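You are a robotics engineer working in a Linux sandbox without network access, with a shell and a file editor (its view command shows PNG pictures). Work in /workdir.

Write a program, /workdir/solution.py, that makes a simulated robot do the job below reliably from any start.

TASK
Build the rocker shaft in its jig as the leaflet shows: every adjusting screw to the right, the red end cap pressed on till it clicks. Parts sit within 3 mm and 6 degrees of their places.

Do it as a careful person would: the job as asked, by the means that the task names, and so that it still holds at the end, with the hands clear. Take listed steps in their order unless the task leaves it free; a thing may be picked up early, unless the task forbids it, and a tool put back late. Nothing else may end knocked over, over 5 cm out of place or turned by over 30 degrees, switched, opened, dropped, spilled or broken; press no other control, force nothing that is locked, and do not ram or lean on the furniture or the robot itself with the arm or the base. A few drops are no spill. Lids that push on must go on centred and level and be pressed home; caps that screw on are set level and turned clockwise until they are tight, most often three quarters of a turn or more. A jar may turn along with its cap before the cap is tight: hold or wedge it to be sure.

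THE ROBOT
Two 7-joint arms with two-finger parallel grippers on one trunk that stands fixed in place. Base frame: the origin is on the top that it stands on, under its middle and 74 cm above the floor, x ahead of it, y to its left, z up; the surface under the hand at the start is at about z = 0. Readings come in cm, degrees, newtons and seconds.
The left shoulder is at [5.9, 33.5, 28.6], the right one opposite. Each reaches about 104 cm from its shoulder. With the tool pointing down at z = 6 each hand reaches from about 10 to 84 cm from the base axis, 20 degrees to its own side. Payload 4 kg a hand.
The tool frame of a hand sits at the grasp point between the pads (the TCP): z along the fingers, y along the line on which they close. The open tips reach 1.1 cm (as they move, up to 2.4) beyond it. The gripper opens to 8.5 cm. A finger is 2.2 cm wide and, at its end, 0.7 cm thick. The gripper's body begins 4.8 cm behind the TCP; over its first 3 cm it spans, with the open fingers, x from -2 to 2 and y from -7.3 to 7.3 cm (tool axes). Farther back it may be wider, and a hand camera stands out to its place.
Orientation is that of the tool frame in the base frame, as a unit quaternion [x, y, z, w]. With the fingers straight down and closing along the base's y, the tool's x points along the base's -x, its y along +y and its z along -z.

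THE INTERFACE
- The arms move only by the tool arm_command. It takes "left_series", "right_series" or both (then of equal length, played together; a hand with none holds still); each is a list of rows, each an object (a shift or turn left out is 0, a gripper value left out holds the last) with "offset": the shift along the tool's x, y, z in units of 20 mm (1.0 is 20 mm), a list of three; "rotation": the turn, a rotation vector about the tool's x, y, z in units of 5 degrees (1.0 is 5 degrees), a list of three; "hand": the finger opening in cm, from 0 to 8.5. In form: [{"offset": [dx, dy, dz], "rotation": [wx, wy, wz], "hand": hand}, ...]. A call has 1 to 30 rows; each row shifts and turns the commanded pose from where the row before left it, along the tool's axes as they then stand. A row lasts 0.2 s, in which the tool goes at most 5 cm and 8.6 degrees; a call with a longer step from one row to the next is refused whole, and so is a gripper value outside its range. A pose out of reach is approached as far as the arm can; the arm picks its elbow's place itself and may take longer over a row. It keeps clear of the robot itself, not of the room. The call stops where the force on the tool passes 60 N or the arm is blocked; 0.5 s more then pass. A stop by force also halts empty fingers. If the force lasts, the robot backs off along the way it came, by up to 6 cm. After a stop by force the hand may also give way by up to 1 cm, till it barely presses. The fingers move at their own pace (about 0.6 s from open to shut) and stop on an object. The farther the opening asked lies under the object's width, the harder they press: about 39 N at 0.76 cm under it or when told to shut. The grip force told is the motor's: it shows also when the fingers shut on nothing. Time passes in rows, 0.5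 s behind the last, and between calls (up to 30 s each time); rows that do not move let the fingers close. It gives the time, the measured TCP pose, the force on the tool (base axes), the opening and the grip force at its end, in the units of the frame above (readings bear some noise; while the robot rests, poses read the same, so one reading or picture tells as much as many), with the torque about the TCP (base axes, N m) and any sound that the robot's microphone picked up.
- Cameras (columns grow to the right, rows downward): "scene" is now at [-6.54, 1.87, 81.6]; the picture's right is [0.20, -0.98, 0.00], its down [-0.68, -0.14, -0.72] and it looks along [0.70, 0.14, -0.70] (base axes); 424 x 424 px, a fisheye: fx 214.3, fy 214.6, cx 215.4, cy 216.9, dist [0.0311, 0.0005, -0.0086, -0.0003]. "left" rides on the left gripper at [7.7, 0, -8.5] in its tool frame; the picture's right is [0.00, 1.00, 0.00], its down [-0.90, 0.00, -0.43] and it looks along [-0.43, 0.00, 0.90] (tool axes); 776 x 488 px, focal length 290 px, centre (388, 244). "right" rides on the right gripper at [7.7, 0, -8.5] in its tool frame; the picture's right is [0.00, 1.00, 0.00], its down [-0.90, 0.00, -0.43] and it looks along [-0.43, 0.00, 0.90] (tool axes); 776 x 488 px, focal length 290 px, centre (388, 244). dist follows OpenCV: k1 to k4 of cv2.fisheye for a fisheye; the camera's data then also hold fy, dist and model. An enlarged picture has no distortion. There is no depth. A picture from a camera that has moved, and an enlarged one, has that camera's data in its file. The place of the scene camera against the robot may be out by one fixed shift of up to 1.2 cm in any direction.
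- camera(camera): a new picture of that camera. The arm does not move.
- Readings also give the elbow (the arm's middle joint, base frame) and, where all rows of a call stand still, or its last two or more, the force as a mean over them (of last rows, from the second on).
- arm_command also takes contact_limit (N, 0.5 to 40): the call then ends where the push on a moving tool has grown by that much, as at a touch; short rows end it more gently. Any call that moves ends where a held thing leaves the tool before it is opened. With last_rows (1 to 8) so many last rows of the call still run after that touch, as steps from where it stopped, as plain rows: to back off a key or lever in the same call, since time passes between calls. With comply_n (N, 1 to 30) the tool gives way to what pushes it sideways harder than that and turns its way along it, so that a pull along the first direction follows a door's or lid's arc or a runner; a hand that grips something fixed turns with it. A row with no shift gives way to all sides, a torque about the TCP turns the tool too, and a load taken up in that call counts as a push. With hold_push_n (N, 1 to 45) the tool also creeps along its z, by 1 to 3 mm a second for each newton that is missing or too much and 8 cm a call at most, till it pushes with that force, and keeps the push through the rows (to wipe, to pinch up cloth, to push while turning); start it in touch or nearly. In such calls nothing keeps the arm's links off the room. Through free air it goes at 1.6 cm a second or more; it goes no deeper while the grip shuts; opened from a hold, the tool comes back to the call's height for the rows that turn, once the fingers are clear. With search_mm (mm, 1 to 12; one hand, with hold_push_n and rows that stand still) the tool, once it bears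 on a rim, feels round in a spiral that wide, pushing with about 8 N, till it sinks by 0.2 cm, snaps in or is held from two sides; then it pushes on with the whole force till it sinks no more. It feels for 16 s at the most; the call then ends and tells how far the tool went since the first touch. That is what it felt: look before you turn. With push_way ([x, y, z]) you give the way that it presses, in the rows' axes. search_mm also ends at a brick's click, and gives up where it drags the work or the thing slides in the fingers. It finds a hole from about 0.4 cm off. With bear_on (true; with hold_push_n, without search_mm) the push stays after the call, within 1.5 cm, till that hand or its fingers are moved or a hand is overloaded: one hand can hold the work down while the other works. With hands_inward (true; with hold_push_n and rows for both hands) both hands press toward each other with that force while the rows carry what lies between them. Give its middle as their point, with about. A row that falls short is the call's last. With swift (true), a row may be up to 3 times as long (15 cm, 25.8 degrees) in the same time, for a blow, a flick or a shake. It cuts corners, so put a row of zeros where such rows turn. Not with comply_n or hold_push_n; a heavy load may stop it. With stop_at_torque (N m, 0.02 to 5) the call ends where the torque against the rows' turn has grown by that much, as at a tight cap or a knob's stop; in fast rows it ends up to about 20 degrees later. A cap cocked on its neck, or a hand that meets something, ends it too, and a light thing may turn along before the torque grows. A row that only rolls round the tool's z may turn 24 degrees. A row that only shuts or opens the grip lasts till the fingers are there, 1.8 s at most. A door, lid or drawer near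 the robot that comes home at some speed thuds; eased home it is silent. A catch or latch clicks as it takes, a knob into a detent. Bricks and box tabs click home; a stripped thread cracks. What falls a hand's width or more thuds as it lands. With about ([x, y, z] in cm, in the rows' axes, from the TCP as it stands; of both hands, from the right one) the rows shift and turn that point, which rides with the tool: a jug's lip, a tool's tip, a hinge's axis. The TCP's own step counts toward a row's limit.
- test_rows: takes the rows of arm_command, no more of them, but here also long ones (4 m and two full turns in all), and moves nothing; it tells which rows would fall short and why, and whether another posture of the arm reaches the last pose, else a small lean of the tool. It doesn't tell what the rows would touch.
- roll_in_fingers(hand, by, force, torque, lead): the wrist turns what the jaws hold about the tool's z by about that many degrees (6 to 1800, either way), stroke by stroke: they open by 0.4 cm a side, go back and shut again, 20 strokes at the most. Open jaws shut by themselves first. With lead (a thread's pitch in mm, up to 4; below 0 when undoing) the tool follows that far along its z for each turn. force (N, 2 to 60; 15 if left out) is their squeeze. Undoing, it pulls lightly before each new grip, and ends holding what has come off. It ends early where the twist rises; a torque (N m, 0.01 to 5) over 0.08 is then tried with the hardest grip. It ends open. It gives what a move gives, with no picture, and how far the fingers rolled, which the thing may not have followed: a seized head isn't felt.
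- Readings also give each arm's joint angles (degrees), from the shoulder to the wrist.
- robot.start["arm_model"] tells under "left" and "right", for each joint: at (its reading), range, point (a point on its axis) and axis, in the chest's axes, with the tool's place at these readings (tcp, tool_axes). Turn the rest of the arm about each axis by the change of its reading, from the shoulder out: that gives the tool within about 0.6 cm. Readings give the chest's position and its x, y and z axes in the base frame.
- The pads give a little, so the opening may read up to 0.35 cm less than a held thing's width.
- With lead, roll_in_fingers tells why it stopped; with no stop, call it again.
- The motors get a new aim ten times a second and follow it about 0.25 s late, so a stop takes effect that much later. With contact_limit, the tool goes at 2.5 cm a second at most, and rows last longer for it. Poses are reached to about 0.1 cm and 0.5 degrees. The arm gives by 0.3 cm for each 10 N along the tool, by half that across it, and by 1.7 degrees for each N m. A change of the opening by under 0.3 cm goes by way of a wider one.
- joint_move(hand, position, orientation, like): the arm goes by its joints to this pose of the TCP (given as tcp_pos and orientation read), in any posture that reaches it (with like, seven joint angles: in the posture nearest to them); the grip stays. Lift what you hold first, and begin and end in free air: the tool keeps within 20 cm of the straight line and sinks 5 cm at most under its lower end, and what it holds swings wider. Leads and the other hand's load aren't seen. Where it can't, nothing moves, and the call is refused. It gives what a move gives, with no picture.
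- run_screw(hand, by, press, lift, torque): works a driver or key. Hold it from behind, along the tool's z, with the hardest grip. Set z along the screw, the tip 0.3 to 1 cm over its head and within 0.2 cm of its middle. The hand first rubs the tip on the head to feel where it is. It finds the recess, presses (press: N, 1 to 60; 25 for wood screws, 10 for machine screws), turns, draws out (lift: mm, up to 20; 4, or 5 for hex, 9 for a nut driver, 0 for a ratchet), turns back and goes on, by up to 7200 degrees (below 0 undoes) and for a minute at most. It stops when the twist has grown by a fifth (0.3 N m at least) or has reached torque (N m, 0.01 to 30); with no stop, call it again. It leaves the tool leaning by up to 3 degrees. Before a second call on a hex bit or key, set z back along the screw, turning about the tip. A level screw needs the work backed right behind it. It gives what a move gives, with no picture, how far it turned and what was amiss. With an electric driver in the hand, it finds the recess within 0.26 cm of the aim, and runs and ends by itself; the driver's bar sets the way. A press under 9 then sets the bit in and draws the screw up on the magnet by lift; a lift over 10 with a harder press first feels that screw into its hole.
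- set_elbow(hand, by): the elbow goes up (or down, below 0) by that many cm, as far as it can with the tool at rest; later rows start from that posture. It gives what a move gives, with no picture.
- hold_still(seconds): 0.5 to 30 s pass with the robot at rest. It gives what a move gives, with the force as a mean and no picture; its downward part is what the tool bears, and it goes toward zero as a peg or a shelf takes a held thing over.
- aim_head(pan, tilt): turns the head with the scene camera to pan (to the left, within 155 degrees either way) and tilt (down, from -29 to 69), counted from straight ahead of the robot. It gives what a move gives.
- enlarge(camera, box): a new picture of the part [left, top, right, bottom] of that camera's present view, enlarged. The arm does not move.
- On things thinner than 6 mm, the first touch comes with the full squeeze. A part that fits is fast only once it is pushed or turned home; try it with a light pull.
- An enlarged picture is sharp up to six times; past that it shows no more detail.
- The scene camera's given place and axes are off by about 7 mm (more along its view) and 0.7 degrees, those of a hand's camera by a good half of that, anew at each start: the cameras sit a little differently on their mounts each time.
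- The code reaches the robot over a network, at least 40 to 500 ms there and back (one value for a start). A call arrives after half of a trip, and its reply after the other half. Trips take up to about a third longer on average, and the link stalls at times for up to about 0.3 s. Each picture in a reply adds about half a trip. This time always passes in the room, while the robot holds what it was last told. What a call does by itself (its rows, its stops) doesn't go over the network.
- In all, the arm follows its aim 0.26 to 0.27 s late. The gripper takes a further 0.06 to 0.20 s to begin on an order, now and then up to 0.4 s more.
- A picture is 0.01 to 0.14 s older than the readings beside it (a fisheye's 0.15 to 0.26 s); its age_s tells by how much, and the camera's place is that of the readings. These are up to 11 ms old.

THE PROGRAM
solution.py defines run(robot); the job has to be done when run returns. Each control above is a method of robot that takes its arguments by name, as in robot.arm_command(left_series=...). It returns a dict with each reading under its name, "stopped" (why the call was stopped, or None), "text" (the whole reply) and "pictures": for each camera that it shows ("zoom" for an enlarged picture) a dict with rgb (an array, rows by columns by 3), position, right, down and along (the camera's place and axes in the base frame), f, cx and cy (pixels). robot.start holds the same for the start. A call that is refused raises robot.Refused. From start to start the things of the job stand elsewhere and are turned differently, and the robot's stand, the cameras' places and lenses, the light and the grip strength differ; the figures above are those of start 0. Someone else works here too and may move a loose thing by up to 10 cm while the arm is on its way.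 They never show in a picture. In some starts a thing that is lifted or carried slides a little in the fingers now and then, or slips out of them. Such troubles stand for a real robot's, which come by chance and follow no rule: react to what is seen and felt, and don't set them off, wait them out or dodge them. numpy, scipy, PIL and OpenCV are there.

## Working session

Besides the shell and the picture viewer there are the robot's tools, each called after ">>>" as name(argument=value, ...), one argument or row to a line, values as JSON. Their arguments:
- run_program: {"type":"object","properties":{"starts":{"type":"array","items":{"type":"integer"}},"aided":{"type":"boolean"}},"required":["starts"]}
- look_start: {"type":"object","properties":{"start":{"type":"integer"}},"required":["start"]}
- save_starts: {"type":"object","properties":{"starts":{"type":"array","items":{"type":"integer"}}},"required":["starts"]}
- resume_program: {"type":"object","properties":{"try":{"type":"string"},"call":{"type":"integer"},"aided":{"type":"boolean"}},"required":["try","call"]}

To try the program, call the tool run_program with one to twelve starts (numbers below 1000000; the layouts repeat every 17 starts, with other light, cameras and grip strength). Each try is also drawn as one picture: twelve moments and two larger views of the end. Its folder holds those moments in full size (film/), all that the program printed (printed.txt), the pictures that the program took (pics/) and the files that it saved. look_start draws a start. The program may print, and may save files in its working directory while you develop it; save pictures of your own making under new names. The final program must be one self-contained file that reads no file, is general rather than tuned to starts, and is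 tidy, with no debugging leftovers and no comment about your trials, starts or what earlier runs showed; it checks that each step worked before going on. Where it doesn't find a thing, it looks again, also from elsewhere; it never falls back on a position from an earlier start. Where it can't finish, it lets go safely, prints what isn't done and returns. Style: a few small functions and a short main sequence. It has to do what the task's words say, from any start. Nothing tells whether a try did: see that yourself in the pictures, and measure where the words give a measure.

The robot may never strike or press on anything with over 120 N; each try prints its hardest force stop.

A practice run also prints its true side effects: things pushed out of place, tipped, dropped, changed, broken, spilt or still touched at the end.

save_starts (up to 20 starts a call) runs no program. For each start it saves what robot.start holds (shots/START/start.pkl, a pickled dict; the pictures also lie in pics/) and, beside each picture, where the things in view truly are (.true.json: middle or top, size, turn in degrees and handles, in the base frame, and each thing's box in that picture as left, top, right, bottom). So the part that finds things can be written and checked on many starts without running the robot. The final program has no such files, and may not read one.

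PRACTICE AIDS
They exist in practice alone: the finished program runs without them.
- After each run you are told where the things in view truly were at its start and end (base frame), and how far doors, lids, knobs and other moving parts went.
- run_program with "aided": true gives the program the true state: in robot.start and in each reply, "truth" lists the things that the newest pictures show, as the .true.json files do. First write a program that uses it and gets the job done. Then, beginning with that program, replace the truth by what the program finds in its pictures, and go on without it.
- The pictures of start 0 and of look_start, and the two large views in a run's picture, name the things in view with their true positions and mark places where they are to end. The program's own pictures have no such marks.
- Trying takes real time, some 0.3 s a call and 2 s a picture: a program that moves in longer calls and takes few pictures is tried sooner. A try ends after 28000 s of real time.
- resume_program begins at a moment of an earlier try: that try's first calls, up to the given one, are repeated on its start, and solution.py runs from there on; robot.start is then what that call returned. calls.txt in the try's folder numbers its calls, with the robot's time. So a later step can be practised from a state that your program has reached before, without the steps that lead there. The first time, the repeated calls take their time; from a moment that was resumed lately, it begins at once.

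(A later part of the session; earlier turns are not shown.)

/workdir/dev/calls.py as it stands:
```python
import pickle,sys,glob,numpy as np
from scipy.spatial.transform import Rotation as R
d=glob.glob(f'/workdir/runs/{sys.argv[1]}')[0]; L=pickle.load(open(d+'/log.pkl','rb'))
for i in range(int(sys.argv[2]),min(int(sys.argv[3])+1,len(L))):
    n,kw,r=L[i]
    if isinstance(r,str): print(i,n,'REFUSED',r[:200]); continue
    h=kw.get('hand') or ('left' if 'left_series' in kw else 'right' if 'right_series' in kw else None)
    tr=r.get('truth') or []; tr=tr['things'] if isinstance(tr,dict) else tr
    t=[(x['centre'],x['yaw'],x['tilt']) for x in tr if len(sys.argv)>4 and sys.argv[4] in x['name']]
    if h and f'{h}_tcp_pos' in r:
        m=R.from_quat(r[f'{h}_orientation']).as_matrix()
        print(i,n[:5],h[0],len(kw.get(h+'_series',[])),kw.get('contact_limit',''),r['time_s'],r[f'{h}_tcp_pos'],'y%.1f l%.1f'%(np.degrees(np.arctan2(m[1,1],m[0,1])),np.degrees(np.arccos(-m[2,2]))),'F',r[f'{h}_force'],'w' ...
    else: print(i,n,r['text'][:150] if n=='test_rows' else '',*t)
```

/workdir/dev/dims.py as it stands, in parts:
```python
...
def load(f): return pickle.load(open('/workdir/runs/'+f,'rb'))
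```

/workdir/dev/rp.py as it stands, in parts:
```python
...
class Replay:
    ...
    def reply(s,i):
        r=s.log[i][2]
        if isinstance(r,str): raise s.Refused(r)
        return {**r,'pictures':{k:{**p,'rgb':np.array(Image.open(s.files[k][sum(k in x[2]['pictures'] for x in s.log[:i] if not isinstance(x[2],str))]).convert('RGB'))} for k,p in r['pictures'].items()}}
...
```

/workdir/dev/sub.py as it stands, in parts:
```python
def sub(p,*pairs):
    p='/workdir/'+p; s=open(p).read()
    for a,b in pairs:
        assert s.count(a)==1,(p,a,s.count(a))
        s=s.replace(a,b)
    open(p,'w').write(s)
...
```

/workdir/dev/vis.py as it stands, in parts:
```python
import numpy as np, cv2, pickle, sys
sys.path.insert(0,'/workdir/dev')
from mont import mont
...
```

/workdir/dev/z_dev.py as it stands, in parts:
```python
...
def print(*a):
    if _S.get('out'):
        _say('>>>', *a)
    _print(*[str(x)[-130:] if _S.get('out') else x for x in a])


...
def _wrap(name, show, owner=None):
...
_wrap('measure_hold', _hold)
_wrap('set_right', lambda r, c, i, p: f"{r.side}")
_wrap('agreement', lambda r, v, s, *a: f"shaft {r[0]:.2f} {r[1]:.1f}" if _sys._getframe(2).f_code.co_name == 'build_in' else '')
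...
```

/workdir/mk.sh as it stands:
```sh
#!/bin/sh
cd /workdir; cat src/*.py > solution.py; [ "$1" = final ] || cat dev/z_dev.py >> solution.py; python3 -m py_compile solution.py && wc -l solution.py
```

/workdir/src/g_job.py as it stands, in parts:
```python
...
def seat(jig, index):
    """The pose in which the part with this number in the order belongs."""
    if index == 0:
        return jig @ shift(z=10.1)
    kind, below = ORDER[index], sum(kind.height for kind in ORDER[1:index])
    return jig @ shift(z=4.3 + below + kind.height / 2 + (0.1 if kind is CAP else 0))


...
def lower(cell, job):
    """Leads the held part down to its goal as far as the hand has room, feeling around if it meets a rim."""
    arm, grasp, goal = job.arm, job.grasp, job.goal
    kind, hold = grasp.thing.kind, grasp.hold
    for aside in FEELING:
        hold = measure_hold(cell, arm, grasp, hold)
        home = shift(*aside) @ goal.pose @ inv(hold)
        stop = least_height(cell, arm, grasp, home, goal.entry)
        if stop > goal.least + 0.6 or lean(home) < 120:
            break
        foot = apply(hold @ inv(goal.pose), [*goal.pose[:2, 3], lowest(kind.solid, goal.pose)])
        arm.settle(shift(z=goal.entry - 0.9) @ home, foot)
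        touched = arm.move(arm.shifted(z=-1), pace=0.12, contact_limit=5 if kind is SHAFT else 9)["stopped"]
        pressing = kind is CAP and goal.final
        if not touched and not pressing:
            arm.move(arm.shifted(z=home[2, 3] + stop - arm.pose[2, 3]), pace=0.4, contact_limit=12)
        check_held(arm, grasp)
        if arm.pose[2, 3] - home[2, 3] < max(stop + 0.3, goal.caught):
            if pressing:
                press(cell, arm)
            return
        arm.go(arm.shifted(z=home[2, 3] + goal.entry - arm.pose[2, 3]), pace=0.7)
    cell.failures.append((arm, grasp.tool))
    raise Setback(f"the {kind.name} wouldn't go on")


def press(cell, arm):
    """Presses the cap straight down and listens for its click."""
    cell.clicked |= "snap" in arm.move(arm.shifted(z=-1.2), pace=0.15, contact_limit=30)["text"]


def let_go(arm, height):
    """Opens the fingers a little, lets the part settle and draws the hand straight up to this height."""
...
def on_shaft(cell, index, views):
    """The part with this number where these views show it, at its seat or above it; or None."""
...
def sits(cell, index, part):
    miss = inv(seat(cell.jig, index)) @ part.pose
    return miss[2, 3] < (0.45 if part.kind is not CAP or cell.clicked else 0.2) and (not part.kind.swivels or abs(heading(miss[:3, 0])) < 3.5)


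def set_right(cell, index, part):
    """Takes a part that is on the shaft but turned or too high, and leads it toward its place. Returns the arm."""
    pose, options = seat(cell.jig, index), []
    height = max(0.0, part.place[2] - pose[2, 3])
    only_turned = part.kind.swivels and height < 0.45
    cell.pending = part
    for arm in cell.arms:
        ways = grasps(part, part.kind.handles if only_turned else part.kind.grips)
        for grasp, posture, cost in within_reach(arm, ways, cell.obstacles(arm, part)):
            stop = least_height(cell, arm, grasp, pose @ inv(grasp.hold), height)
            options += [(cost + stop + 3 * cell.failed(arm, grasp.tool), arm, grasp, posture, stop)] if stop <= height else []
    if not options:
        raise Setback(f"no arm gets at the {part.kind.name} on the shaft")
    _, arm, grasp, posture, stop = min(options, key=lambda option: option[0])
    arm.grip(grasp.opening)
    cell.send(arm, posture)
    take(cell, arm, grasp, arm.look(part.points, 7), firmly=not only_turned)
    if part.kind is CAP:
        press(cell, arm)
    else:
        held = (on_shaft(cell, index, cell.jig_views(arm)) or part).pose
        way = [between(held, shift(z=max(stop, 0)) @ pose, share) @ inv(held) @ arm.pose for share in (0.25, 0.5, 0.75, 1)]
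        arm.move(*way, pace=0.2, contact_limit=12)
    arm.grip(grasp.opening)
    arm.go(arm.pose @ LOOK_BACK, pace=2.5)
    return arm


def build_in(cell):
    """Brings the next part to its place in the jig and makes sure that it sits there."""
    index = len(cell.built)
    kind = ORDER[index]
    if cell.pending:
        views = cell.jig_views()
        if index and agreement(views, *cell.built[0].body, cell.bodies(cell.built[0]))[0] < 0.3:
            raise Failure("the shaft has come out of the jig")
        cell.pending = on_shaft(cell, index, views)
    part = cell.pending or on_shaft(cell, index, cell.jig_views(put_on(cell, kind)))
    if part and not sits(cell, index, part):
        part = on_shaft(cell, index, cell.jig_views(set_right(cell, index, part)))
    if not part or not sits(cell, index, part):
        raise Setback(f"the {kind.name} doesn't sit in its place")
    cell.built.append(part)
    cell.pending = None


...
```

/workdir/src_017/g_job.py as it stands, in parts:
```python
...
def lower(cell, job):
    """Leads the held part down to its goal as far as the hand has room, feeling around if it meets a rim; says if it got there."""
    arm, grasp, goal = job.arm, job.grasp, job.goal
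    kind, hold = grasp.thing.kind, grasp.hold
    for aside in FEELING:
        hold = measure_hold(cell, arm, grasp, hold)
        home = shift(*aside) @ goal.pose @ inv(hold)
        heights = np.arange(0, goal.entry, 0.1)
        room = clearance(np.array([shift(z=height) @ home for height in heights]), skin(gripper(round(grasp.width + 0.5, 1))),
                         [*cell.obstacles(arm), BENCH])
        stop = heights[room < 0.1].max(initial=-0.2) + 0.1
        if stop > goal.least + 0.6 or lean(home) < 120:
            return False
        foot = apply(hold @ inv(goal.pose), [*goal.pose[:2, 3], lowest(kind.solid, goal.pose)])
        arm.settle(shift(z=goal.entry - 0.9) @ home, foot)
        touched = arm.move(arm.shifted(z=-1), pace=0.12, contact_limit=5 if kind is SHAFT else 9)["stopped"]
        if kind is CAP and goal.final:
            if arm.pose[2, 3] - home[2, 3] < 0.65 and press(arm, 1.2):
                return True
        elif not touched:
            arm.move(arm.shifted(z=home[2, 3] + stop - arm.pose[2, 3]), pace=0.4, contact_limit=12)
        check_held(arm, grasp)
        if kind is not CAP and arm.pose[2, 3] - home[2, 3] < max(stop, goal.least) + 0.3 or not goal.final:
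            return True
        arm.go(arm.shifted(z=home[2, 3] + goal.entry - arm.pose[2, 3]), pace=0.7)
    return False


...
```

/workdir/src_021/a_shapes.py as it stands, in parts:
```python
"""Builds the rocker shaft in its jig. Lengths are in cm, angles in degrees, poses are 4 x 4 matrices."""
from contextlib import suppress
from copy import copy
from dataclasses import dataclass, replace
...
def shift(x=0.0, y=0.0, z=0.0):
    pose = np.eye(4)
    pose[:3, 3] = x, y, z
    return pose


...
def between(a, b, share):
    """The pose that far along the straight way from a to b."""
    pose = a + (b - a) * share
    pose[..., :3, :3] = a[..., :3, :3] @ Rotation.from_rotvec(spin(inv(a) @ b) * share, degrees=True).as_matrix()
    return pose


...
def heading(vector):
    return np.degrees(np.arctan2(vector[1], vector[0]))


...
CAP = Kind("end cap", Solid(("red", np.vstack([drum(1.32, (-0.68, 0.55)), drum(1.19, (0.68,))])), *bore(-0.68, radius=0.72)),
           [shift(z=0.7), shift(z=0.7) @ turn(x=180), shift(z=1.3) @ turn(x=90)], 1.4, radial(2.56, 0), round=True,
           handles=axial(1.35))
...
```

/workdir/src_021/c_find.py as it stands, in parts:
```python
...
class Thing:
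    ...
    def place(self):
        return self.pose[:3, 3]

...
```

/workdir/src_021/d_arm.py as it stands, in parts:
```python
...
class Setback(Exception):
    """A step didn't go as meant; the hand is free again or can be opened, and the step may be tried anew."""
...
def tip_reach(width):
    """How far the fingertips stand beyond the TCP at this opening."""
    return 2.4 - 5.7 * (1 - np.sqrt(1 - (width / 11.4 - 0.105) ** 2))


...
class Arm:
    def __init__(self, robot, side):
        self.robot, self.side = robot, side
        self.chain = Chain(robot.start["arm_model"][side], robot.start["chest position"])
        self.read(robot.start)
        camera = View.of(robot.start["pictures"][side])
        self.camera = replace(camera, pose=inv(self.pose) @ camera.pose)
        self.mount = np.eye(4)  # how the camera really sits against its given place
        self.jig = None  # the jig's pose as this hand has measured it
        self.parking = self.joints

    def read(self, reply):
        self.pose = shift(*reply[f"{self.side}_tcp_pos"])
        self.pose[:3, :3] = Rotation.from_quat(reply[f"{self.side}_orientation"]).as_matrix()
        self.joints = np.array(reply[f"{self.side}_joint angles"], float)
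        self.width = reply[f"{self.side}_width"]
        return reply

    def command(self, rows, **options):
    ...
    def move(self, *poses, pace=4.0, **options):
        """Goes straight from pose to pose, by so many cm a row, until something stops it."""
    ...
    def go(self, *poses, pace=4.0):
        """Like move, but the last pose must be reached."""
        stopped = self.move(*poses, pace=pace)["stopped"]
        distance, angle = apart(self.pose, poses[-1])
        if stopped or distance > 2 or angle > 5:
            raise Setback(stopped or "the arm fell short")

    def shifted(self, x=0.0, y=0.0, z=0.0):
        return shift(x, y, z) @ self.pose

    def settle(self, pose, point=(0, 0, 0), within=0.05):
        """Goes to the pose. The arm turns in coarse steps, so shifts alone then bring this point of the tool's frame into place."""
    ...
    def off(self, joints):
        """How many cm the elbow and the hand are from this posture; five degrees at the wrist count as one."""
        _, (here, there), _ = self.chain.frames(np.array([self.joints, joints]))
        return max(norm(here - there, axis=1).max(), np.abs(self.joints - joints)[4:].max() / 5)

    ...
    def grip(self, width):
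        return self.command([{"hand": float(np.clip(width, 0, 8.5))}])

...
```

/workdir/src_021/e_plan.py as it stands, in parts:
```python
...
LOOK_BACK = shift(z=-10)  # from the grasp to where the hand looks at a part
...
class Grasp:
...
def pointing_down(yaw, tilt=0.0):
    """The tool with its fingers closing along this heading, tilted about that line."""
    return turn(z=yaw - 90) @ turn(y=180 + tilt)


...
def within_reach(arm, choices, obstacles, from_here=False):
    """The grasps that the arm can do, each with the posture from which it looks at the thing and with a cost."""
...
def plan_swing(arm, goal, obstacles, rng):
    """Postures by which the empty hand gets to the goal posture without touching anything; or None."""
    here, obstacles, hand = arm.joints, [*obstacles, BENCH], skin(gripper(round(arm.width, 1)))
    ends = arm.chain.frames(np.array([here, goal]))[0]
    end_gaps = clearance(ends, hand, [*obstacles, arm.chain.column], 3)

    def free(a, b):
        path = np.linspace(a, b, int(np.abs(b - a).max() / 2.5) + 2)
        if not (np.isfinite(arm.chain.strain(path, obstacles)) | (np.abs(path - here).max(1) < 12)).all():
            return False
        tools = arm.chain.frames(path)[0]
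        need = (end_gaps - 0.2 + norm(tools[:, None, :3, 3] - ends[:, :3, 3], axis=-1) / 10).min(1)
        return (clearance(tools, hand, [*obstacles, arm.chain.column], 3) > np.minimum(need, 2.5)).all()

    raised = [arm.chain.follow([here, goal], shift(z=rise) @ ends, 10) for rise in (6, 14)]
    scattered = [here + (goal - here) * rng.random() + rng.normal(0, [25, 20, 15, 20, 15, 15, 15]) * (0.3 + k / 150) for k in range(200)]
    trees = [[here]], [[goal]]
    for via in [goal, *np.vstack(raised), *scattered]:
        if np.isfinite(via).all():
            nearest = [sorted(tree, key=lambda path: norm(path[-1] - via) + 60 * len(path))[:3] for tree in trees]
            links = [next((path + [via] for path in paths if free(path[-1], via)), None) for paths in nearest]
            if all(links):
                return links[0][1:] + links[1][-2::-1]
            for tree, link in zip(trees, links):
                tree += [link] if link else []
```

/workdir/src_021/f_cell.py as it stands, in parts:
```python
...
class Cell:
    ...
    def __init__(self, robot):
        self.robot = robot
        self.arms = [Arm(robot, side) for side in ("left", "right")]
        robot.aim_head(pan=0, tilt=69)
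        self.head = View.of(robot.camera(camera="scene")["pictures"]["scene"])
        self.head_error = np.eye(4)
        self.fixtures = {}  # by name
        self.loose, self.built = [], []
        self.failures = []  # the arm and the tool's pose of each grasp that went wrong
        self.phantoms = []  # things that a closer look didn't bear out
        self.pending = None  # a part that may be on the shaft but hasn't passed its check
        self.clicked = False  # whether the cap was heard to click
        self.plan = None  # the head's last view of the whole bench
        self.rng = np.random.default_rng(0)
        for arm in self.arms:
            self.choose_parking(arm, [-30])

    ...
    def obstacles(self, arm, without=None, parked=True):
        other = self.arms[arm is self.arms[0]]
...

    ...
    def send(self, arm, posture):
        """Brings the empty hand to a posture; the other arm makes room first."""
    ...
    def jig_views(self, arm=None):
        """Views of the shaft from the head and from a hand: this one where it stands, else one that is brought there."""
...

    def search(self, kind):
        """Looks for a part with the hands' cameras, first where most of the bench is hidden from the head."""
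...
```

>>> run_program(
  starts=[56,62,63,64,65,66,67],
  aided=true,
)

```text
start 56: the program ran to its end; ended at 667 s after 351 calls; force stops 0; side effects: none; picture: runs/021_start56/film.png
truly, at the start (base frame, cm): rocker shaft middle [23.8, -1.9, 9.1], turned -49.0 degrees; thrust washer middle [52.1, -19.9, 1.8], turned -34.0 degrees; inlet rocker middle [7.7, 7.3, 0.8], turned -39.0 degrees; rocker pedestal middle [-4.1, -10.1, 1.0], turned -17.0 degrees; exhaust rocker middle [50.8, -33.5, 0.8], turned -141.0 degrees; spacer tube middle [29.4, 9.1, 1.1], turned 25.0 degrees; inlet rocker middle [11.2, -25.2, 0.8], turned -30.0 degrees; rocker pedestal middle [28.7, -30.6, 1.0], turned 70.0 degrees; exhaust rocker middle [50.5, -53.5, 0.8], turned -28.0 degrees; thrust washer middle [56.8, -23.1, 1.8], turned -34.0 degrees; end cap middle [43.8, -11.3, 0.7], turned -134.0 degrees; shaft holder middle [23.8, -1.9, 1.5], turned -49.0 degrees; leaflet middle [75.3, -12.5, 13.3], turned -34.0 degrees; washer holder middle [54.5, -21.5, 1.1], turned -34.0 degrees
truly, at the end (base frame, cm): thrust washer middle [33.2, -17.6, 4.5], turned 2.0 degrees; inlet rocker middle [32.9, -17.4, 12.9], turned -46.0 degrees; rocker pedestal middle [33.8, -17.1, 14.7], turned -45.0 degrees; exhaust rocker middle [33.0, -17.5, 9.1], turned -45.0 degrees; spacer tube middle [33.2, -17.7, 11.0], turned 31.0 degrees; inlet rocker middle [32.8, -17.4, 5.5], turned -44.0 degrees; rocker pedestal middle [33.8, -17.1, 7.3], turned -45.0 degrees; exhaust rocker middle [33.0, -17.5, 16.5], turned -45.0 degrees; thrust washer middle [33.2, -17.7, 17.5], turned -48.0 degrees; end cap middle [33.2, -17.7, 18.5], turned -120.0 degrees; blue bench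 bin middle [26.9, 42.4, 3.8], turned -42.0 degrees
Setback: the arm has no free way.
Setback: the arm has no free way.
The rocker shaft is built.

start 62: the program ran to its end; ended at 660 s after 336 calls; force stops 0; side effects: none; picture: runs/021_start62/film.png
truly, at the start (base frame, cm): rocker shaft middle [43.4, 21.7, 9.1], turned -59.0 degrees; thrust washer middle [44.9, -4.4, 1.8], turned -69.0 degrees; inlet rocker middle [25.9, 37.8, 0.8], turned 19.0 degrees; rocker pedestal middle [45.6, 11.2, 1.0], turned 86.0 degrees; exhaust rocker middle [30.3, -14.6, 0.8], turned 178.0 degrees; spacer tube middle [24.4, 19.3, 1.1], turned -97.0 degrees; inlet rocker middle [9.0, 6.4, 0.8], turned 154.0 degrees; rocker pedestal middle [12.3, -19.3, 1.0], turned -123.0 degrees; exhaust rocker middle [35.3, -30.0, 0.8], turned 146.0 degrees; thrust washer middle [46.9, -9.6, 1.8], turned -69.0 degrees; end cap middle [28.3, -9.1, 0.7], turned -107.0 degrees; shaft holder middle [43.4, 21.7, 1.5], turned -59.0 degrees; leaflet middle [62.0, -19.1, 13.3], turned -92.0 degrees; washer holder middle [45.9, -7.0, 1.1], turned -69.0 degrees
truly, at the end (base frame, cm): rocker shaft middle [31.0, 4.0, 10.1], turned -59.0 degrees; thrust washer middle [31.0, 4.0, 4.5], turned -72.0 degrees; inlet rocker middle [30.9, 4.5, 12.9], turned -89.0 degrees; rocker pedestal middle [31.8, 4.0, 7.3], turned -90.0 degrees; exhaust rocker middle [30.9, 4.2, 9.1], turned -90.0 degrees; spacer tube middle [31.0, 4.0, 11.0], turned -99.0 degrees; inlet rocker middle [30.9, 4.5, 5.5], turned -90.0 degrees; rocker pedestal middle [31.8, 4.0, 14.7], turned -91.0 degrees; exhaust rocker middle [30.9, 4.2, 16.5], turned -90.0 degrees; thrust washer middle [31.0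, 4.0, 17.5], turned -70.0 degrees; end cap middle [31.0, 4.0, 18.5], turned -107.0 degrees
The rocker shaft is built.

start 63: the program ran to its end; ended at 644 s after 376 calls; force stops 0; side effects: none; picture: runs/021_start63/film.png
truly, at the start (base frame, cm): rocker shaft middle [44.9, 20.4, 9.1], turned -112.0 degrees; thrust washer middle [46.0, -7.3, 1.8], turned -106.0 degrees; inlet rocker middle [14.7, 23.7, 0.8], turned 25.0 degrees; rocker pedestal middle [41.9, 36.7, 1.0], turned 133.0 degrees; exhaust rocker middle [24.0, -10.3, 0.8], turned -61.0 degrees; spacer tube middle [34.2, 15.2, 1.1], turned 157.0 degrees; inlet rocker middle [28.0, 18.8, 0.8], turned 75.0 degrees; rocker pedestal middle [33.8, -33.8, 1.0], turned 179.0 degrees; exhaust rocker middle [30.7, -20.9, 0.8], turned 162.0 degrees; thrust washer middle [44.4, -12.6, 1.8], turned -106.0 degrees; end cap middle [31.9, -7.8, 0.7], turned 89.0 degrees; shaft holder middle [44.9, 20.4, 1.5], turned -112.0 degrees; washer holder middle [45.2, -9.9, 1.1], turned -106.0 degrees; leaflet middle [63.7, -17.1, 13.3], turned -86.0 degrees
truly, at the end (base frame, cm): rocker shaft middle [31.0, 4.0, 10.1], turned -124.0 degrees; thrust washer middle [31.0, 4.0, 4.5], turned -90.0 degrees; inlet rocker middle [30.9, 4.5, 12.9], turned -90.0 degrees; rocker pedestal middle [31.8, 4.0, 7.3], turned -90.0 degrees; exhaust rocker middle [30.9, 4.2, 9.1], turned -90.0 degrees; spacer tube middle [31.0, 4.0, 11.0], turned 141.0 degrees; inlet rocker middle [30.9, 4.5, 5.5], turned -90.0 degrees; rocker pedestal middle [31.8, 4.0, 14.7], turned -90.0 degrees; exhaust rocker middle [30.9, 4.3, 16.5], turned -90.0 degrees; thrust washer middle [31.0, 4.0, 17.5], turned -106.0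 degrees; end cap middle [31.0, 4.0, 18.5], turned 90.0 degrees
Setback: the exhaust rocker slipped out.
Setback: the exhaust rocker has moved.
The rocker shaft is built.

start 64: the program ran to its end; ended at 566 s after 317 calls; force stops 0; side effects: none; picture: runs/021_start64/film.png
truly, at the start (base frame, cm): rocker shaft middle [43.1, 22.3, 9.1], turned -123.0 degrees; thrust washer middle [41.1, -5.7, 1.8], turned -93.0 degrees; inlet rocker middle [28.0, 28.0, 0.8], turned -90.0 degrees; rocker pedestal middle [20.7, 18.9, 1.0], turned -86.0 degrees; exhaust rocker middle [14.3, -20.5, 0.8], turned 18.0 degrees; spacer tube middle [41.8, -0.3, 1.1], turned -84.0 degrees; inlet rocker middle [18.7, 7.2, 0.8], turned 58.0 degrees; rocker pedestal middle [27.6, -13.7, 1.0], turned 169.0 degrees; exhaust rocker middle [19.8, -28.8, 0.8], turned 61.0 degrees; thrust washer middle [40.8, -11.2, 1.8], turned -93.0 degrees; end cap middle [44.4, -16.9, 0.7], turned 71.0 degrees; shaft holder middle [43.1, 22.3, 1.5], turned -123.0 degrees; leaflet middle [60.7, -27.2, 13.3], turned -83.0 degrees; washer holder middle [41.0, -8.5, 1.1], turned -93.0 degrees
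truly, at the end (base frame, cm): rocker shaft middle [31.0, 4.0, 10.1], turned -119.0 degrees; thrust washer middle [31.0, 4.0, 4.5], turned -104.0 degrees; inlet rocker middle [30.9, 4.5, 12.9], turned -90.0 degrees; rocker pedestal middle [31.8, 4.0, 14.7], turned -90.0 degrees; exhaust rocker middle [30.9, 4.3, 9.1], turned -89.0 degrees; spacer tube middle [31.0, 4.0, 11.0], turned -77.0 degrees; inlet rocker middle [30.9, 4.5, 5.5], turned -88.0 degrees; rocker pedestal middle [31.8, 4.0, 7.3], turned -89.0 degrees; exhaust rocker middle [30.9, 4.2, 16.5], turned -90.0 degrees; thrust washer middle [31.0, 4.0, 17.5], turned -91.0 degrees; end cap middle [31.0, 4.0, 18.5], turned 73.0 degrees
The rocker shaft is built.

start 65: the program ran to its end; ended at 594 s after 326 calls; force stops 0; side effects: none; picture: runs/021_start65/film.png
truly, at the start (base frame, cm): rocker shaft middle [43.8, 10.7, 9.1], turned -108.0 degrees; thrust washer middle [43.2, -15.0, 1.8], turned -74.0 degrees; inlet rocker middle [20.1, 28.8, 0.8], turned 69.0 degrees; rocker pedestal middle [28.0, 13.4, 1.0], turned 121.0 degrees; exhaust rocker middle [22.5, -28.4, 0.8], turned 80.0 degrees; spacer tube middle [29.6, -22.5, 1.1], turned -61.0 degrees; inlet rocker middle [30.1, 22.2, 0.8], turned 28.0 degrees; rocker pedestal middle [20.4, -17.6, 1.0], turned 66.0 degrees; exhaust rocker middle [25.7, -35.9, 0.8], turned 176.0 degrees; thrust washer middle [44.7, -20.4, 1.8], turned -74.0 degrees; shaft holder middle [43.8, 10.7, 1.5], turned -108.0 degrees; leaflet middle [61.5, -21.2, 13.3], turned -86.0 degrees; washer holder middle [44.0, -17.7, 1.1], turned -74.0 degrees
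truly, at the end (base frame, cm): rocker shaft middle [31.0, -6.0, 10.1], turned -121.0 degrees; thrust washer middle [31.0, -6.0, 4.5], turned -72.0 degrees; inlet rocker middle [30.9, -5.5, 12.9], turned -90.0 degrees; rocker pedestal middle [31.8, -6.0, 14.7], turned -89.0 degrees; exhaust rocker middle [30.9, -5.8, 9.1], turned -91.0 degrees; spacer tube middle [31.0, -6.0, 11.0], turned -61.0 degrees; inlet rocker middle [30.9, -5.5, 5.5], turned -90.0 degrees; rocker pedestal middle [31.8, -6.0, 7.3], turned -90.0 degrees; exhaust rocker middle [30.9, -5.8, 16.5], turned -90.0 degrees; thrust washer middle [31.0, -6.0, 17.5], turned -75.0 degrees; end cap middle [31.0, -6.0, 18.5], turned -65.0 degrees
The rocker shaft is built.

start 66: the program ran to its end; ended at 635 s after 331 calls; force stops 0; side effects: none; picture: runs/021_start66/film.png
truly, at the start (base frame, cm): rocker shaft middle [50.2, 18.6, 9.1], turned -85.0 degrees; thrust washer middle [35.0, -17.5, 1.8], turned -112.0 degrees; inlet rocker middle [31.2, 33.4, 0.8], turned 86.0 degrees; rocker pedestal middle [27.6, 41.6, 1.0], turned 0.0 degrees; exhaust rocker middle [15.3, 2.7, 0.8], turned -32.0 degrees; spacer tube middle [51.3, 29.0, 1.1], turned -147.0 degrees; inlet rocker middle [8.5, 17.2, 0.8], turned 43.0 degrees; rocker pedestal middle [10.0, -6.0, 1.0], turned -164.0 degrees; exhaust rocker middle [17.2, -23.0, 0.8], turned 19.0 degrees; thrust washer middle [32.9, -22.7, 1.8], turned -112.0 degrees; end cap middle [31.9, -10.5, 0.7], turned -116.0 degrees; shaft holder middle [50.2, 18.6, 1.5], turned -85.0 degrees; washer holder middle [33.9, -20.1, 1.1], turned -112.0 degrees; blue bench bin middle [69.0, 51.0, 3.8], turned -87.0 degrees
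truly, at the end (base frame, cm): rocker shaft middle [31.0, 4.0, 10.1], turned -90.0 degrees; inlet rocker middle [30.9, 4.5, 12.9], turned -90.0 degrees; rocker pedestal middle [31.8, 4.0, 14.7], turned -90.0 degrees; exhaust rocker middle [30.9, 4.2, 9.1], turned -89.0 degrees; spacer tube middle [31.0, 4.0, 11.0], turned -149.0 degrees; inlet rocker middle [30.9, 4.5, 5.5], turned -93.0 degrees; rocker pedestal middle [31.8, 4.0, 7.3], turned -90.0 degrees; exhaust rocker middle [31.0, 4.2, 16.5], turned -91.0 degrees; thrust washer middle [31.0, 4.0, 17.5], turned -112.0 degrees; end cap middle [31.0, 4.0, 18.5], turned -119.0 degrees
Setback: the spacer has moved.
The rocker shaft is built.

start 67: the program ran to its end; ended at 600 s after 314 calls; force stops 0; side effects: none; picture: runs/021_start67/film.png
truly, at the start (base frame, cm): rocker shaft middle [33.7, 5.6, 9.1], turned -33.0 degrees; thrust washer middle [41.7, -11.2, 1.8], turned -28.0 degrees; inlet rocker middle [1.9, 12.3, 0.8], turned -32.0 degrees; rocker pedestal middle [30.7, 19.5, 1.0], turned 162.0 degrees; exhaust rocker middle [23.9, -36.3, 0.8], turned -130.0 degrees; spacer tube middle [32.2, -20.8, 1.1], turned -55.0 degrees; inlet rocker middle [16.7, 3.2, 0.8], turned -2.0 degrees; rocker pedestal middle [43.9, -29.0, 1.0], turned 22.0 degrees; exhaust rocker middle [22.5, -46.0, 0.8], turned -43.0 degrees; thrust washer middle [46.6, -13.8, 1.8], turned -28.0 degrees; end cap middle [38.1, -16.8, 0.7], turned -57.0 degrees; leaflet middle [65.2, -4.4, 13.3], turned -31.0 degrees; washer holder middle [44.1, -12.5, 1.1], turned -28.0 degrees; shaft holder middle [33.7, 5.6, 1.5], turned -33.0 degrees
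truly, at the end (base frame, cm): thrust washer middle [26.1, -10.6, 4.5], turned -23.0 degrees; inlet rocker middle [25.7, -10.3, 12.9], turned -45.0 degrees; rocker pedestal middle [26.7, -10.0, 14.7], turned -45.0 degrees; exhaust rocker middle [25.9, -10.5, 9.1], turned -45.0 degrees; inlet rocker middle [25.7, -10.3, 5.5], turned -45.0 degrees; rocker pedestal middle [26.7, -10.0, 7.3], turned -45.0 degrees; exhaust rocker middle [25.9, -10.5, 16.5], turned -45.0 degrees; thrust washer middle [26.2, -10.6, 17.5], turned -44.0 degrees; end cap middle [26.1, -10.6, 18.6], turned -64.0 degrees
The rocker shaft is built.
```

```bash
cd /workdir && cp -r src src_021 && grep -n -B3 -A3 "free way" runs/021_start56/dev.txt | cut -c1-200; tail -12 runs/021_start67/dev.txt | cut -c1-200; grep -c "heard: snap" runs/0{19,20,21}*/dev.txt | tr '\n' ' '; grep "inlet" runs/021_start66/dev.txt | grep -v survey| head -4 | cut -c1-200; for d in runs/0{19,20,21}_*; do echo -n "$(grep -c measure_hold $d/dev.txt) "; done
```

```text
52-[204 415s] lower tcp [ 33.01 -17.28  13.98] (0.3)
53-[208 419s] on_shaft YES inlet rocker [ 33.31 -17.77  12.87 -45.57   0.27] c0.62 TRUE [32.9, -17.4, 12.9] -46.0 0 dz -0.03 dyaw -0.6 each [0.67, 0.57] (1.6)
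54-[208 419s] choose_job l cost 7.9 lean 20>20 w3.8 z9 q[ 88  51 -32  74  22  82 -15] SETDOWN1 to [ 22. -29.   1.  73.   0.] (1.1)
55:[211 431s] >>> Setback: the arm has no free way.
56-[217 431s] survey ['jig', 'wall', 'leaflet', 'bin', 'shaft holder', 'washer holder'] ped[ -5 -11   1] end[ 44 -11   1] was[ 57 -23   2] exh[ 51 -54   1] (4.2)
57-[217 431s] choose_job l cost 10.9 lean 20>20 w3.8 z9 q[ 88  51 -32  74  22  82 -15] SETDOWN1 to [ 22. -29.   1.  73.   0.] (1.1)
58:[218 441s] >>> Setback: the arm has no free way.
59-[224 441s] survey ['jig', 'wall', 'leaflet', 'bin', 'shaft holder', 'washer holder'] exh[ 51 -54   1] ped[ -5 -11   1] end[ 44 -11   1] was[ 57 -23   2] (4.3)
60-[224 441s] choose_job l cost 13.9 lean 20>20 w3.8 z9 q[ 88  51 -32  74  22  82 -15] SETDOWN1 to [ 22. -29.   1.  73.   0.] (1.1)
61-[230 462s] examine pedestal [ -4.33 -10.97   1.   -17.08   0.  ] c0.51 TRUE [-4.1, -10.1, 1.0] -17.0 0 (0.4)
[287 546s] examine end cap [ 37.98 -16.77   0.7    0.     0.  ] c0.64 TRUE [38.1, -16.8, 0.7] -57.0 0 (0.2)
[287 546s] choose_job r cost 1.0 lean 0>0 w2.56 z6 q[ 25  22  -2 118   1  40  47] (0.3)
[294 555s] take w2.61 (0.1)
[297 560s] measure_hold w2.61 d[ 0.02 -0.01  0.03] rot[ 0.27  0.17 -0.  ] part [ 26.2  -10.91  20.62 -14.49   0.56] TRUE [26.2, -10.9, 20.6] -71.0 1 (0.1)
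[302 568s] lower tcp [ 26.09 -10.42  20.05] (0.1)
[306 572s] on_shaft YES end cap [ 26.09 -10.58  18.67 -45.1    0.12] c0.66 TRUE [26.1, -10.6, 18.6] -64.0 0 dz 0.17 dyaw 0.0 each [0.63, 0.68] (0.2)
[311 586s] on_shaft YES inlet rocker [ 26.02 -10.57   5.58 -45.19   0.25] c0.63 TRUE [25.7, -10.3, 5.5] -45.0 0 dz 0.08 dyaw -0.1 each [0.53, 0.38] (1.0)
[311 586s] on_shaft YES exhaust rocker [ 26.03 -10.56   9.16 -45.22   0.34] c0.65 TRUE [25.9, -10.5, 9.1] -45.0 0 dz 0.06 dyaw -0.1 each [0.53, 0.41] (0.9)
[311 586s] on_shaft YES inlet rocker [ 26.05 -10.58  12.92 -45.48   0.14] c0.62 TRUE [25.7, -10.3, 12.9] -45.0 0 dz 0.02 dyaw -0.4 each [0.53, 0.34] (0.9)
[311 586s] on_shaft YES exhaust rocker [ 26.05 -10.59  16.54 -45.04   0.09] c0.64 TRUE [25.9, -10.5, 16.5] -45.0 0 dz 0.04 dyaw 0.1 each [0.57, 0.53] (0.8)
[311 586s] >>> The rocker shaft is built.
[314 599s] END
runs/019_start0/dev.txt:1 runs/019_start17/dev.txt:1 runs/019_start36/dev.txt:1 runs/019_start4/dev.txt:1 runs/020_start52/dev.txt:1 runs/020_start54/dev.txt:1 runs/020_start56/dev.txt:0 runs/020_start57/dev.txt:1 runs/020_start58/dev.txt:1 runs/020_start59/dev.txt:1 runs/020_start60/dev.txt:1 runs/020_start61/dev.txt:1 runs/021_start56/dev.txt:1 runs/021_start62/dev.txt:1 runs/021_start63/dev.txt:1 runs/021_start64/dev.txt:1 runs/021_start65/dev.txt:1 runs/021_start66/dev.txt:1 runs/021_start67/dev.txt:0 [92 209s] examine inlet rocker [ 8.72 17.49  0.8  42.21  0.  ] c0.52 TRUE [8.5, 17.2, 0.8] 43.0 0 (0.8)
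[109 236s] on_shaft YES inlet rocker [ 30.95   3.99   5.53 -93.55   0.18] c0.57 TRUE [30.9, 4.5, 5.5] -93.0 0 dz 0.03 dyaw -3.4 each [0.59, 0.55] (2.2)
[212 435s] examine inlet rocker [31.15 33.79  0.8  85.8   0.  ] c0.51 TRUE [31.2, 33.4, 0.8] 86.0 0 (0.9)
[229 463s] on_shaft YES inlet rocker [ 30.98   3.98  12.85 -90.22   0.16] c0.58 TRUE [30.9, 4.5, 12.9] -90.0 0 dz -0.05 dyaw -0.1 each [0.59, 0.57] (1.6)
11 12 12 12 16 14 3 12 12 11 11 11 12 11 12 11 11 11 11 
```

```bash
cd /workdir && python3 dev/calls.py 021_start67 297 305 cap | cut -c1-240; python3 - <<'EOF'
import pickle,glob
for d in sorted(glob.glob('/workdir/runs/02[01]_*')+glob.glob('/workdir/runs/019_*')):
    L=pickle.load(open(d+'/log.pkl','rb'))
    for i,(n,kw,r) in enumerate(L):
        if kw.get('contact_limit')==30:
            h='left' if 'left_series' in kw else 'right'
            p=L[i-1][2]; q=L[i-2][2]
            print(d[-11:],h[0],q.get(h+'_tcp_pos',[0,0,0])[2],'|',p[h+'_tcp_pos'][2],p[h+'_force'][2],bool(p['stopped']),'|',r[h+'_tcp_pos'][2],r[h+'_force'],(r['stopped'] or '')[:60],'snap' in r['text'],'snap' in p['text'],r[h+'_grasp_force'],r[h+'_width'])
EOF
```

```text
297 enlarge  ([26.2, -10.9, 20.6], -71.0, 1)
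298 arm_c r 1  561.1 [25.97, -10.56, 21.58] y-30.0 l0.5 F [0.5, 0.4, 0.3] w 2.61 20.7  ([26.0, -10.5, 19.6], -72.0, 1)
299 arm_c r 1  562.1 [26.0, -10.46, 21.58] y-30.0 l0.5 F [-0.6, 0.3, -0.4] w 2.61 20.5  ([26.0, -10.5, 19.6], -72.0, 1)
300 arm_c r 1  563.1 [26.01, -10.61, 21.66] y-30.1 l0.5 F [-0.6, 0.1, -0.1] w 2.61 21.1  ([26.0, -10.6, 19.7], -72.0, 1)
301 arm_c r 9 9 565.7 [25.97, -10.59, 20.69] y-30.0 l0.5 F [0.8, -0.6, 0.8] w 2.61 20.4  ([26.0, -10.6, 18.7], -72.0, 1)
302 arm_c r 8 30 568.1 [26.09, -10.42, 20.05] y-30.2 l0.7 F [-0.1, -2.1, 11.8] w 2.56 20.5  ([26.1, -10.5, 18.6], -66.0, 1)
303 arm_c r 4  570.5 [26.09, -10.43, 20.07] y-30.2 l0.7 F [0.3, -0.1, 0.1] w 3.07 0.0  ([26.1, -10.6, 18.6], -64.0, 0)
304 arm_c r 3  571.9 [25.92, -10.54, 26.08] y-30.1 l0.3 F [-0.1, 0.1, -0.8] w 3.07 0.0  ([26.1, -10.6, 18.6], -64.0, 0)
305 enlarge  ([26.1, -10.6, 18.6], -64.0, 0)
/019_start0 l 21.79 | 20.78 -1.0 False | 20.44 [-3.5, 3.2, 16.7]  True False 38.9 2.62
019_start17 l 21.58 | 20.61 0.2 False | 20.23 [-1.3, 1.7, 14.8]  True False 26.7 2.6
019_start36 l 21.55 | 20.56 0.6 False | 20.41 [-2.4, 2.3, 20.1]  True False 34.8 2.56
/019_start4 r 21.54 | 20.66 -0.9 False | 20.33 [-3.1, -2.7, 20.3]  True False 44.4 2.56
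020_start52 r 21.57 | 21.01 0.2 True | 20.41 [0.5, -1.1, 11.4]  True False 30.6 2.6
020_start54 l 21.36 | 20.35 0.4 False | 20.01 [0.0, 3.2, 20.9]  True False 36.7 2.59
020_start57 l 21.57 | 20.56 -0.6 False | 20.37 [-3.1, 2.5, 18.8]  True False 40.7 2.58
020_start58 r 21.48 | 20.57 0.0 False | 20.08 [-2.7, -2.1, 19.0]  True False 37.1 2.58
020_start59 l 21.65 | 20.99 4.7 False | 20.36 [-3.1, 1.1, 19.2]  True False 39.8 2.56
020_start60 l 21.67 | 20.78 0.2 False | 20.51 [-0.9, 0.9, 19.4]  True False 34.7 2.57
020_start61 l 21.64 | 20.6 0.8 False | 20.19 [0.7, 2.2, 13.1]  True False 30.6 2.61
021_start56 r 21.49 | 20.53 -0.3 False | 20.37 [-3.9, -5.9, 22.2]  True False 43.8 2.58
021_start62 l 21.61 | 20.6 0.2 False | 20.44 [-0.9, 2.8, 20.9]  True False 33.7 2.58
021_start63 l 21.87 | 20.85 0.6 False | 20.7 [-0.6, 2.1, 20.6]  True False 43.9 2.61
021_start64 l 21.54 | 20.5 -0.4 False | 20.21 [-0.6, 1.3, 17.7]  True False 38.5 2.52
021_start65 l 21.62 | 20.67 -0.5 False | 20.47 [-1.2, 1.4, 18.2]  True False 42.0 2.61
021_start66 l 21.66 | 20.73 0.4 False | 20.15 [-1.7, 1.0, 14.4]  True False 22.5 2.56
021_start67 r 21.66 | 20.69 0.8 False | 20.05 [-0.1, -2.1, 11.8]  False False 20.5 2.56
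```

```bash
cd /workdir/dev && grep -ho "heard: [a-z ,]*" ../runs/0{18,19,20,21}*/dev.txt | sort | uniq -c; cat > /tmp/ed.py <<'EOF'
import sys; sys.path.insert(0,'/workdir/dev')
from sub import *
G='src/g_job.py'
sub(G,('''        pressing = kind is CAP and goal.final
        if not touched and not pressing:
''','''        if not touched:
'''),
('''            if pressing:
                press(cell, arm)
            return
''','''            return
'''),
('''def press(cell, arm):
    """Presses the cap straight down and listens for its click."""
    cell.clicked |= "snap" in arm.move(arm.shifted(z=-1.2), pace=0.15, contact_limit=30)["text"]


''',''),
('''    return miss[2, 3] < (0.45 if part.kind is not CAP or cell.clicked else 0.2) and (not part.kind.swivels or abs(heading(miss[:3, 0])) < 3.5)
''','''    turned = part.kind.swivels and abs(heading(miss[:3, 0])) > 3.5
    loose = part.kind is CAP and not any(arm.heard_click for arm in cell.arms)
    return miss[2, 3] < 0.45 and not turned and not loose
'''),
('''    if part.kind is CAP:
        press(cell, arm)
    else:
        held = (on_shaft(cell, index, cell.jig_views(arm)) or part).pose
        way = [between(held, shift(z=max(stop, 0)) @ pose, share) @ inv(held) @ arm.pose for share in (0.25, 0.5, 0.75, 1)]
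        arm.move(*way, pace=0.2, contact_limit=12)
''','''    held = (on_shaft(cell, index, cell.jig_views(arm)) or part).pose
    way = [between(held, shift(z=max(stop, 0)) @ pose, share) @ inv(held) @ arm.pose for share in (0.25, 0.5, 0.75, 1)]
    arm.move(*way, pace=0.2, contact_limit=12)
'''),
('''def build_in(cell):''','''def press_home(cell, index, cap):
    """Presses on the middle of the cap with the shut fingertips, to make it click. Returns the arm."""
    cell.pending, options = cap, []
    for arm in cell.arms:
        above = shift(*seat(arm.jig, index)[:2, 3], cap.place[2] + CAP.height / 2 + tip_reach(0) + 0.8)
        ways = [Grasp(cap, above @ pointing_down(yaw), np.eye(4), 0, 0, 0) for yaw in range(0, 360, 30)]
        options += [(cost + arm.off(posture) / 10, arm, way.tool, posture) for way, posture, cost in within_reach(arm, ways, cell.obstacles(arm))]
    if not options:
        raise Setback("no arm gets at the top of the cap")
    _, arm, tool, posture = min(options, key=lambda option: option[0])
    arm.grip(0)
    cell.send(arm, posture)
    arm.settle(tool, within=0.1)
    arm.move(arm.shifted(z=-3), pace=0.15, contact_limit=28)
    arm.go(tool, tool @ LOOK_BACK, pace=2.5)
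    return arm


def build_in(cell):'''),
('''        part = on_shaft(cell, index, cell.jig_views(set_right(cell, index, part)))
''','''        correct = press_home if kind is CAP else set_right
        part = on_shaft(cell, index, cell.jig_views(correct(cell, index, part)))
'''))
sub('src/f_cell.py',('''        self.clicked = False  # whether the cap was heard to click
''',''))
sub('src/d_arm.py',('''        self.robot, self.side = robot, side
''','''        self.robot, self.side = robot, side
        self.heard_click = False
'''),('''        self.width = reply[f"{self.side}_width"]
''','''        self.width = reply[f"{self.side}_width"]
        self.heard_click |= bool(re.search("heard:.*snap", reply["text"]))
'''))
sub('src/a_shapes.py',('from contextlib import suppress\n','import re\nfrom contextlib import suppress\n'))
sub('src/e_plan.py',('(0.3 + k / 150) for k in range(200)]','(0.3 + k / 300) for k in range(400)]'))
sub('dev/z_dev.py',("_wrap('set_right',","_wrap('press_home', lambda r, c, i, p: f'{r.side} click {r.heard_click}')\n_wrap('set_right',"))
EOF
python3 /tmp/ed.py && cd /workdir && ./mk.sh && python3 -c "
import pickle; s=pickle.load(open('shots/0/start.pkl','rb')); print('text' in s, list(s)[:30])"
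```

```text
     19 heard: snap
      5 heard: thud
1646 solution.py
True ['stopped', 'text', 'time_s', 'left_tcp_pos', 'left_orientation', 'left_force', 'left_moment', 'left_width', 'left_grasp_force', 'left_joint angles', 'left_elbow', 'right_tcp_pos', 'right_orientation', 'right_force', 'right_moment', 'right_width', 'right_grasp_force', 'right_joint angles', 'right_elbow', 'chest position', 'chest axes', 'head pan, tilt', 'pictures', 'arm_model']
```

>>> run_program(
  starts=[67,72,73],
  aided=true,
)

```text
start 67: the program ran to its end; ended at 607 s after 321 calls; force stops 0; side effects: none; picture: runs/022_start67/film.png
truly, at the start (base frame, cm): rocker shaft middle [33.7, 5.6, 9.1], turned -33.0 degrees; thrust washer middle [41.7, -11.2, 1.8], turned -28.0 degrees; inlet rocker middle [1.9, 12.3, 0.8], turned -32.0 degrees; rocker pedestal middle [30.7, 19.5, 1.0], turned 162.0 degrees; exhaust rocker middle [23.9, -36.3, 0.8], turned -130.0 degrees; spacer tube middle [32.2, -20.8, 1.1], turned -55.0 degrees; inlet rocker middle [16.7, 3.2, 0.8], turned -2.0 degrees; rocker pedestal middle [43.9, -29.0, 1.0], turned 22.0 degrees; exhaust rocker middle [22.5, -46.0, 0.8], turned -43.0 degrees; thrust washer middle [46.6, -13.8, 1.8], turned -28.0 degrees; end cap middle [38.1, -16.8, 0.7], turned -57.0 degrees; leaflet middle [65.2, -4.4, 13.3], turned -31.0 degrees; washer holder middle [44.1, -12.5, 1.1], turned -28.0 degrees; shaft holder middle [33.7, 5.6, 1.5], turned -33.0 degrees
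truly, at the end (base frame, cm): thrust washer middle [26.1, -10.6, 4.5], turned -18.0 degrees; inlet rocker middle [25.7, -10.3, 12.9], turned -46.0 degrees; rocker pedestal middle [26.7, -10.0, 14.7], turned -45.0 degrees; exhaust rocker middle [25.9, -10.5, 9.1], turned -45.0 degrees; spacer tube middle [26.2, -10.6, 11.0], turned -34.0 degrees; inlet rocker middle [25.7, -10.3, 5.5], turned -45.0 degrees; rocker pedestal middle [26.7, -10.0, 7.3], turned -45.0 degrees; exhaust rocker middle [25.9, -10.5, 16.5], turned -45.0 degrees; thrust washer middle [26.2, -10.6, 17.5], turned -44.0 degrees; end cap middle [26.2, -10.6, 18.5], turned -72.0 degrees
The rocker shaft is built.

start 72: the program ran to its end; ended at 750 s after 378 calls; force stops 0; side effects: none; picture: runs/022_start72/film.png
truly, at the start (base frame, cm): rocker shaft middle [35.9, -0.8, 9.1], turned -54.0 degrees; thrust washer middle [38.4, -15.4, 1.8], turned -44.0 degrees; inlet rocker middle [3.3, 12.4, 0.8], turned 28.0 degrees; rocker pedestal middle [-6.4, -11.6, 1.0], turned -177.0 degrees; exhaust rocker middle [17.5, -28.0, 0.8], turned -47.0 degrees; inlet rocker middle [1.0, -19.2, 0.8], turned -5.0 degrees; rocker pedestal middle [32.5, -34.3, 1.0], turned -61.0 degrees; exhaust rocker middle [32.0, -49.6, 0.8], turned 1.0 degrees; thrust washer middle [42.5, -19.2, 1.8], turned -44.0 degrees; end cap middle [44.6, -27.5, 0.7], turned 171.0 degrees; shaft holder middle [35.9, -0.8, 1.5], turned -54.0 degrees; washer holder middle [40.5, -17.3, 1.1], turned -44.0 degrees; leaflet middle [65.8, -13.6, 13.3], turned -31.0 degrees
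truly, at the end (base frame, cm): rocker shaft middle [26.2, -17.7, 10.1], turned -45.0 degrees; thrust washer middle [26.2, -17.7, 4.5], turned -36.0 degrees; inlet rocker middle [25.7, -17.4, 12.9], turned -45.0 degrees; rocker pedestal middle [26.7, -17.1, 14.7], turned -46.0 degrees; exhaust rocker middle [25.9, -17.6, 9.1], turned -46.0 degrees; spacer tube middle [26.2, -17.7, 11.0], turned -153.0 degrees; inlet rocker middle [25.8, -17.4, 5.5], turned -46.0 degrees; rocker pedestal middle [26.7, -17.1, 7.3], turned -46.0 degrees; exhaust rocker middle [26.0, -17.6, 16.5], turned -45.0 degrees; thrust washer middle [26.2, -17.7, 17.5], turned -29.0 degrees; end cap middle [26.2, -17.7, 18.5], turned -174.0 degrees
Setback: the inlet rocker has moved.
The rocker shaft is built.

start 73: the program ran to its end; ended at 578 s after 357 calls; force stops 0; side effects: none; picture: runs/022_start73/film.png
truly, at the start (base frame, cm): rocker shaft middle [23.8, -1.9, 9.1], turned -49.0 degrees; thrust washer middle [52.1, -19.9, 1.8], turned -34.0 degrees; inlet rocker middle [7.7, 7.3, 0.8], turned -39.0 degrees; rocker pedestal middle [-4.1, -10.1, 1.0], turned -17.0 degrees; exhaust rocker middle [50.8, -33.5, 0.8], turned -141.0 degrees; spacer tube middle [29.4, 9.1, 1.1], turned 25.0 degrees; inlet rocker middle [11.2, -25.2, 0.8], turned -30.0 degrees; rocker pedestal middle [28.7, -30.6, 1.0], turned 70.0 degrees; exhaust rocker middle [50.5, -53.5, 0.8], turned -28.0 degrees; thrust washer middle [56.8, -23.1, 1.8], turned -34.0 degrees; end cap middle [43.8, -11.3, 0.7], turned -134.0 degrees; washer holder middle [54.5, -21.5, 1.1], turned -34.0 degrees; leaflet middle [75.3, -12.5, 13.3], turned -34.0 degrees; shaft holder middle [23.8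, -1.9, 1.5], turned -49.0 degrees
truly, at the end (base frame, cm): thrust washer middle [33.2, -17.7, 4.5], turned -22.0 degrees; inlet rocker middle [32.8, -17.4, 12.9], turned -45.0 degrees; rocker pedestal middle [33.8, -17.1, 14.7], turned -45.0 degrees; exhaust rocker middle [33.0, -17.6, 9.1], turned -45.0 degrees; spacer tube middle [33.2, -17.7, 11.0], turned 32.0 degrees; inlet rocker middle [32.8, -17.4, 5.5], turned -45.0 degrees; rocker pedestal middle [33.8, -17.1, 7.3], turned -45.0 degrees; exhaust rocker middle [33.0, -17.6, 16.5], turned -45.0 degrees; thrust washer middle [33.2, -17.7, 17.5], turned -19.0 degrees; end cap middle [33.2, -17.7, 18.5], turned -119.0 degrees; blue bench bin middle [26.9, 42.4, 3.8], turned -42.0 degrees
Setback: the inlet rocker has moved.
The rocker shaft is built.
```

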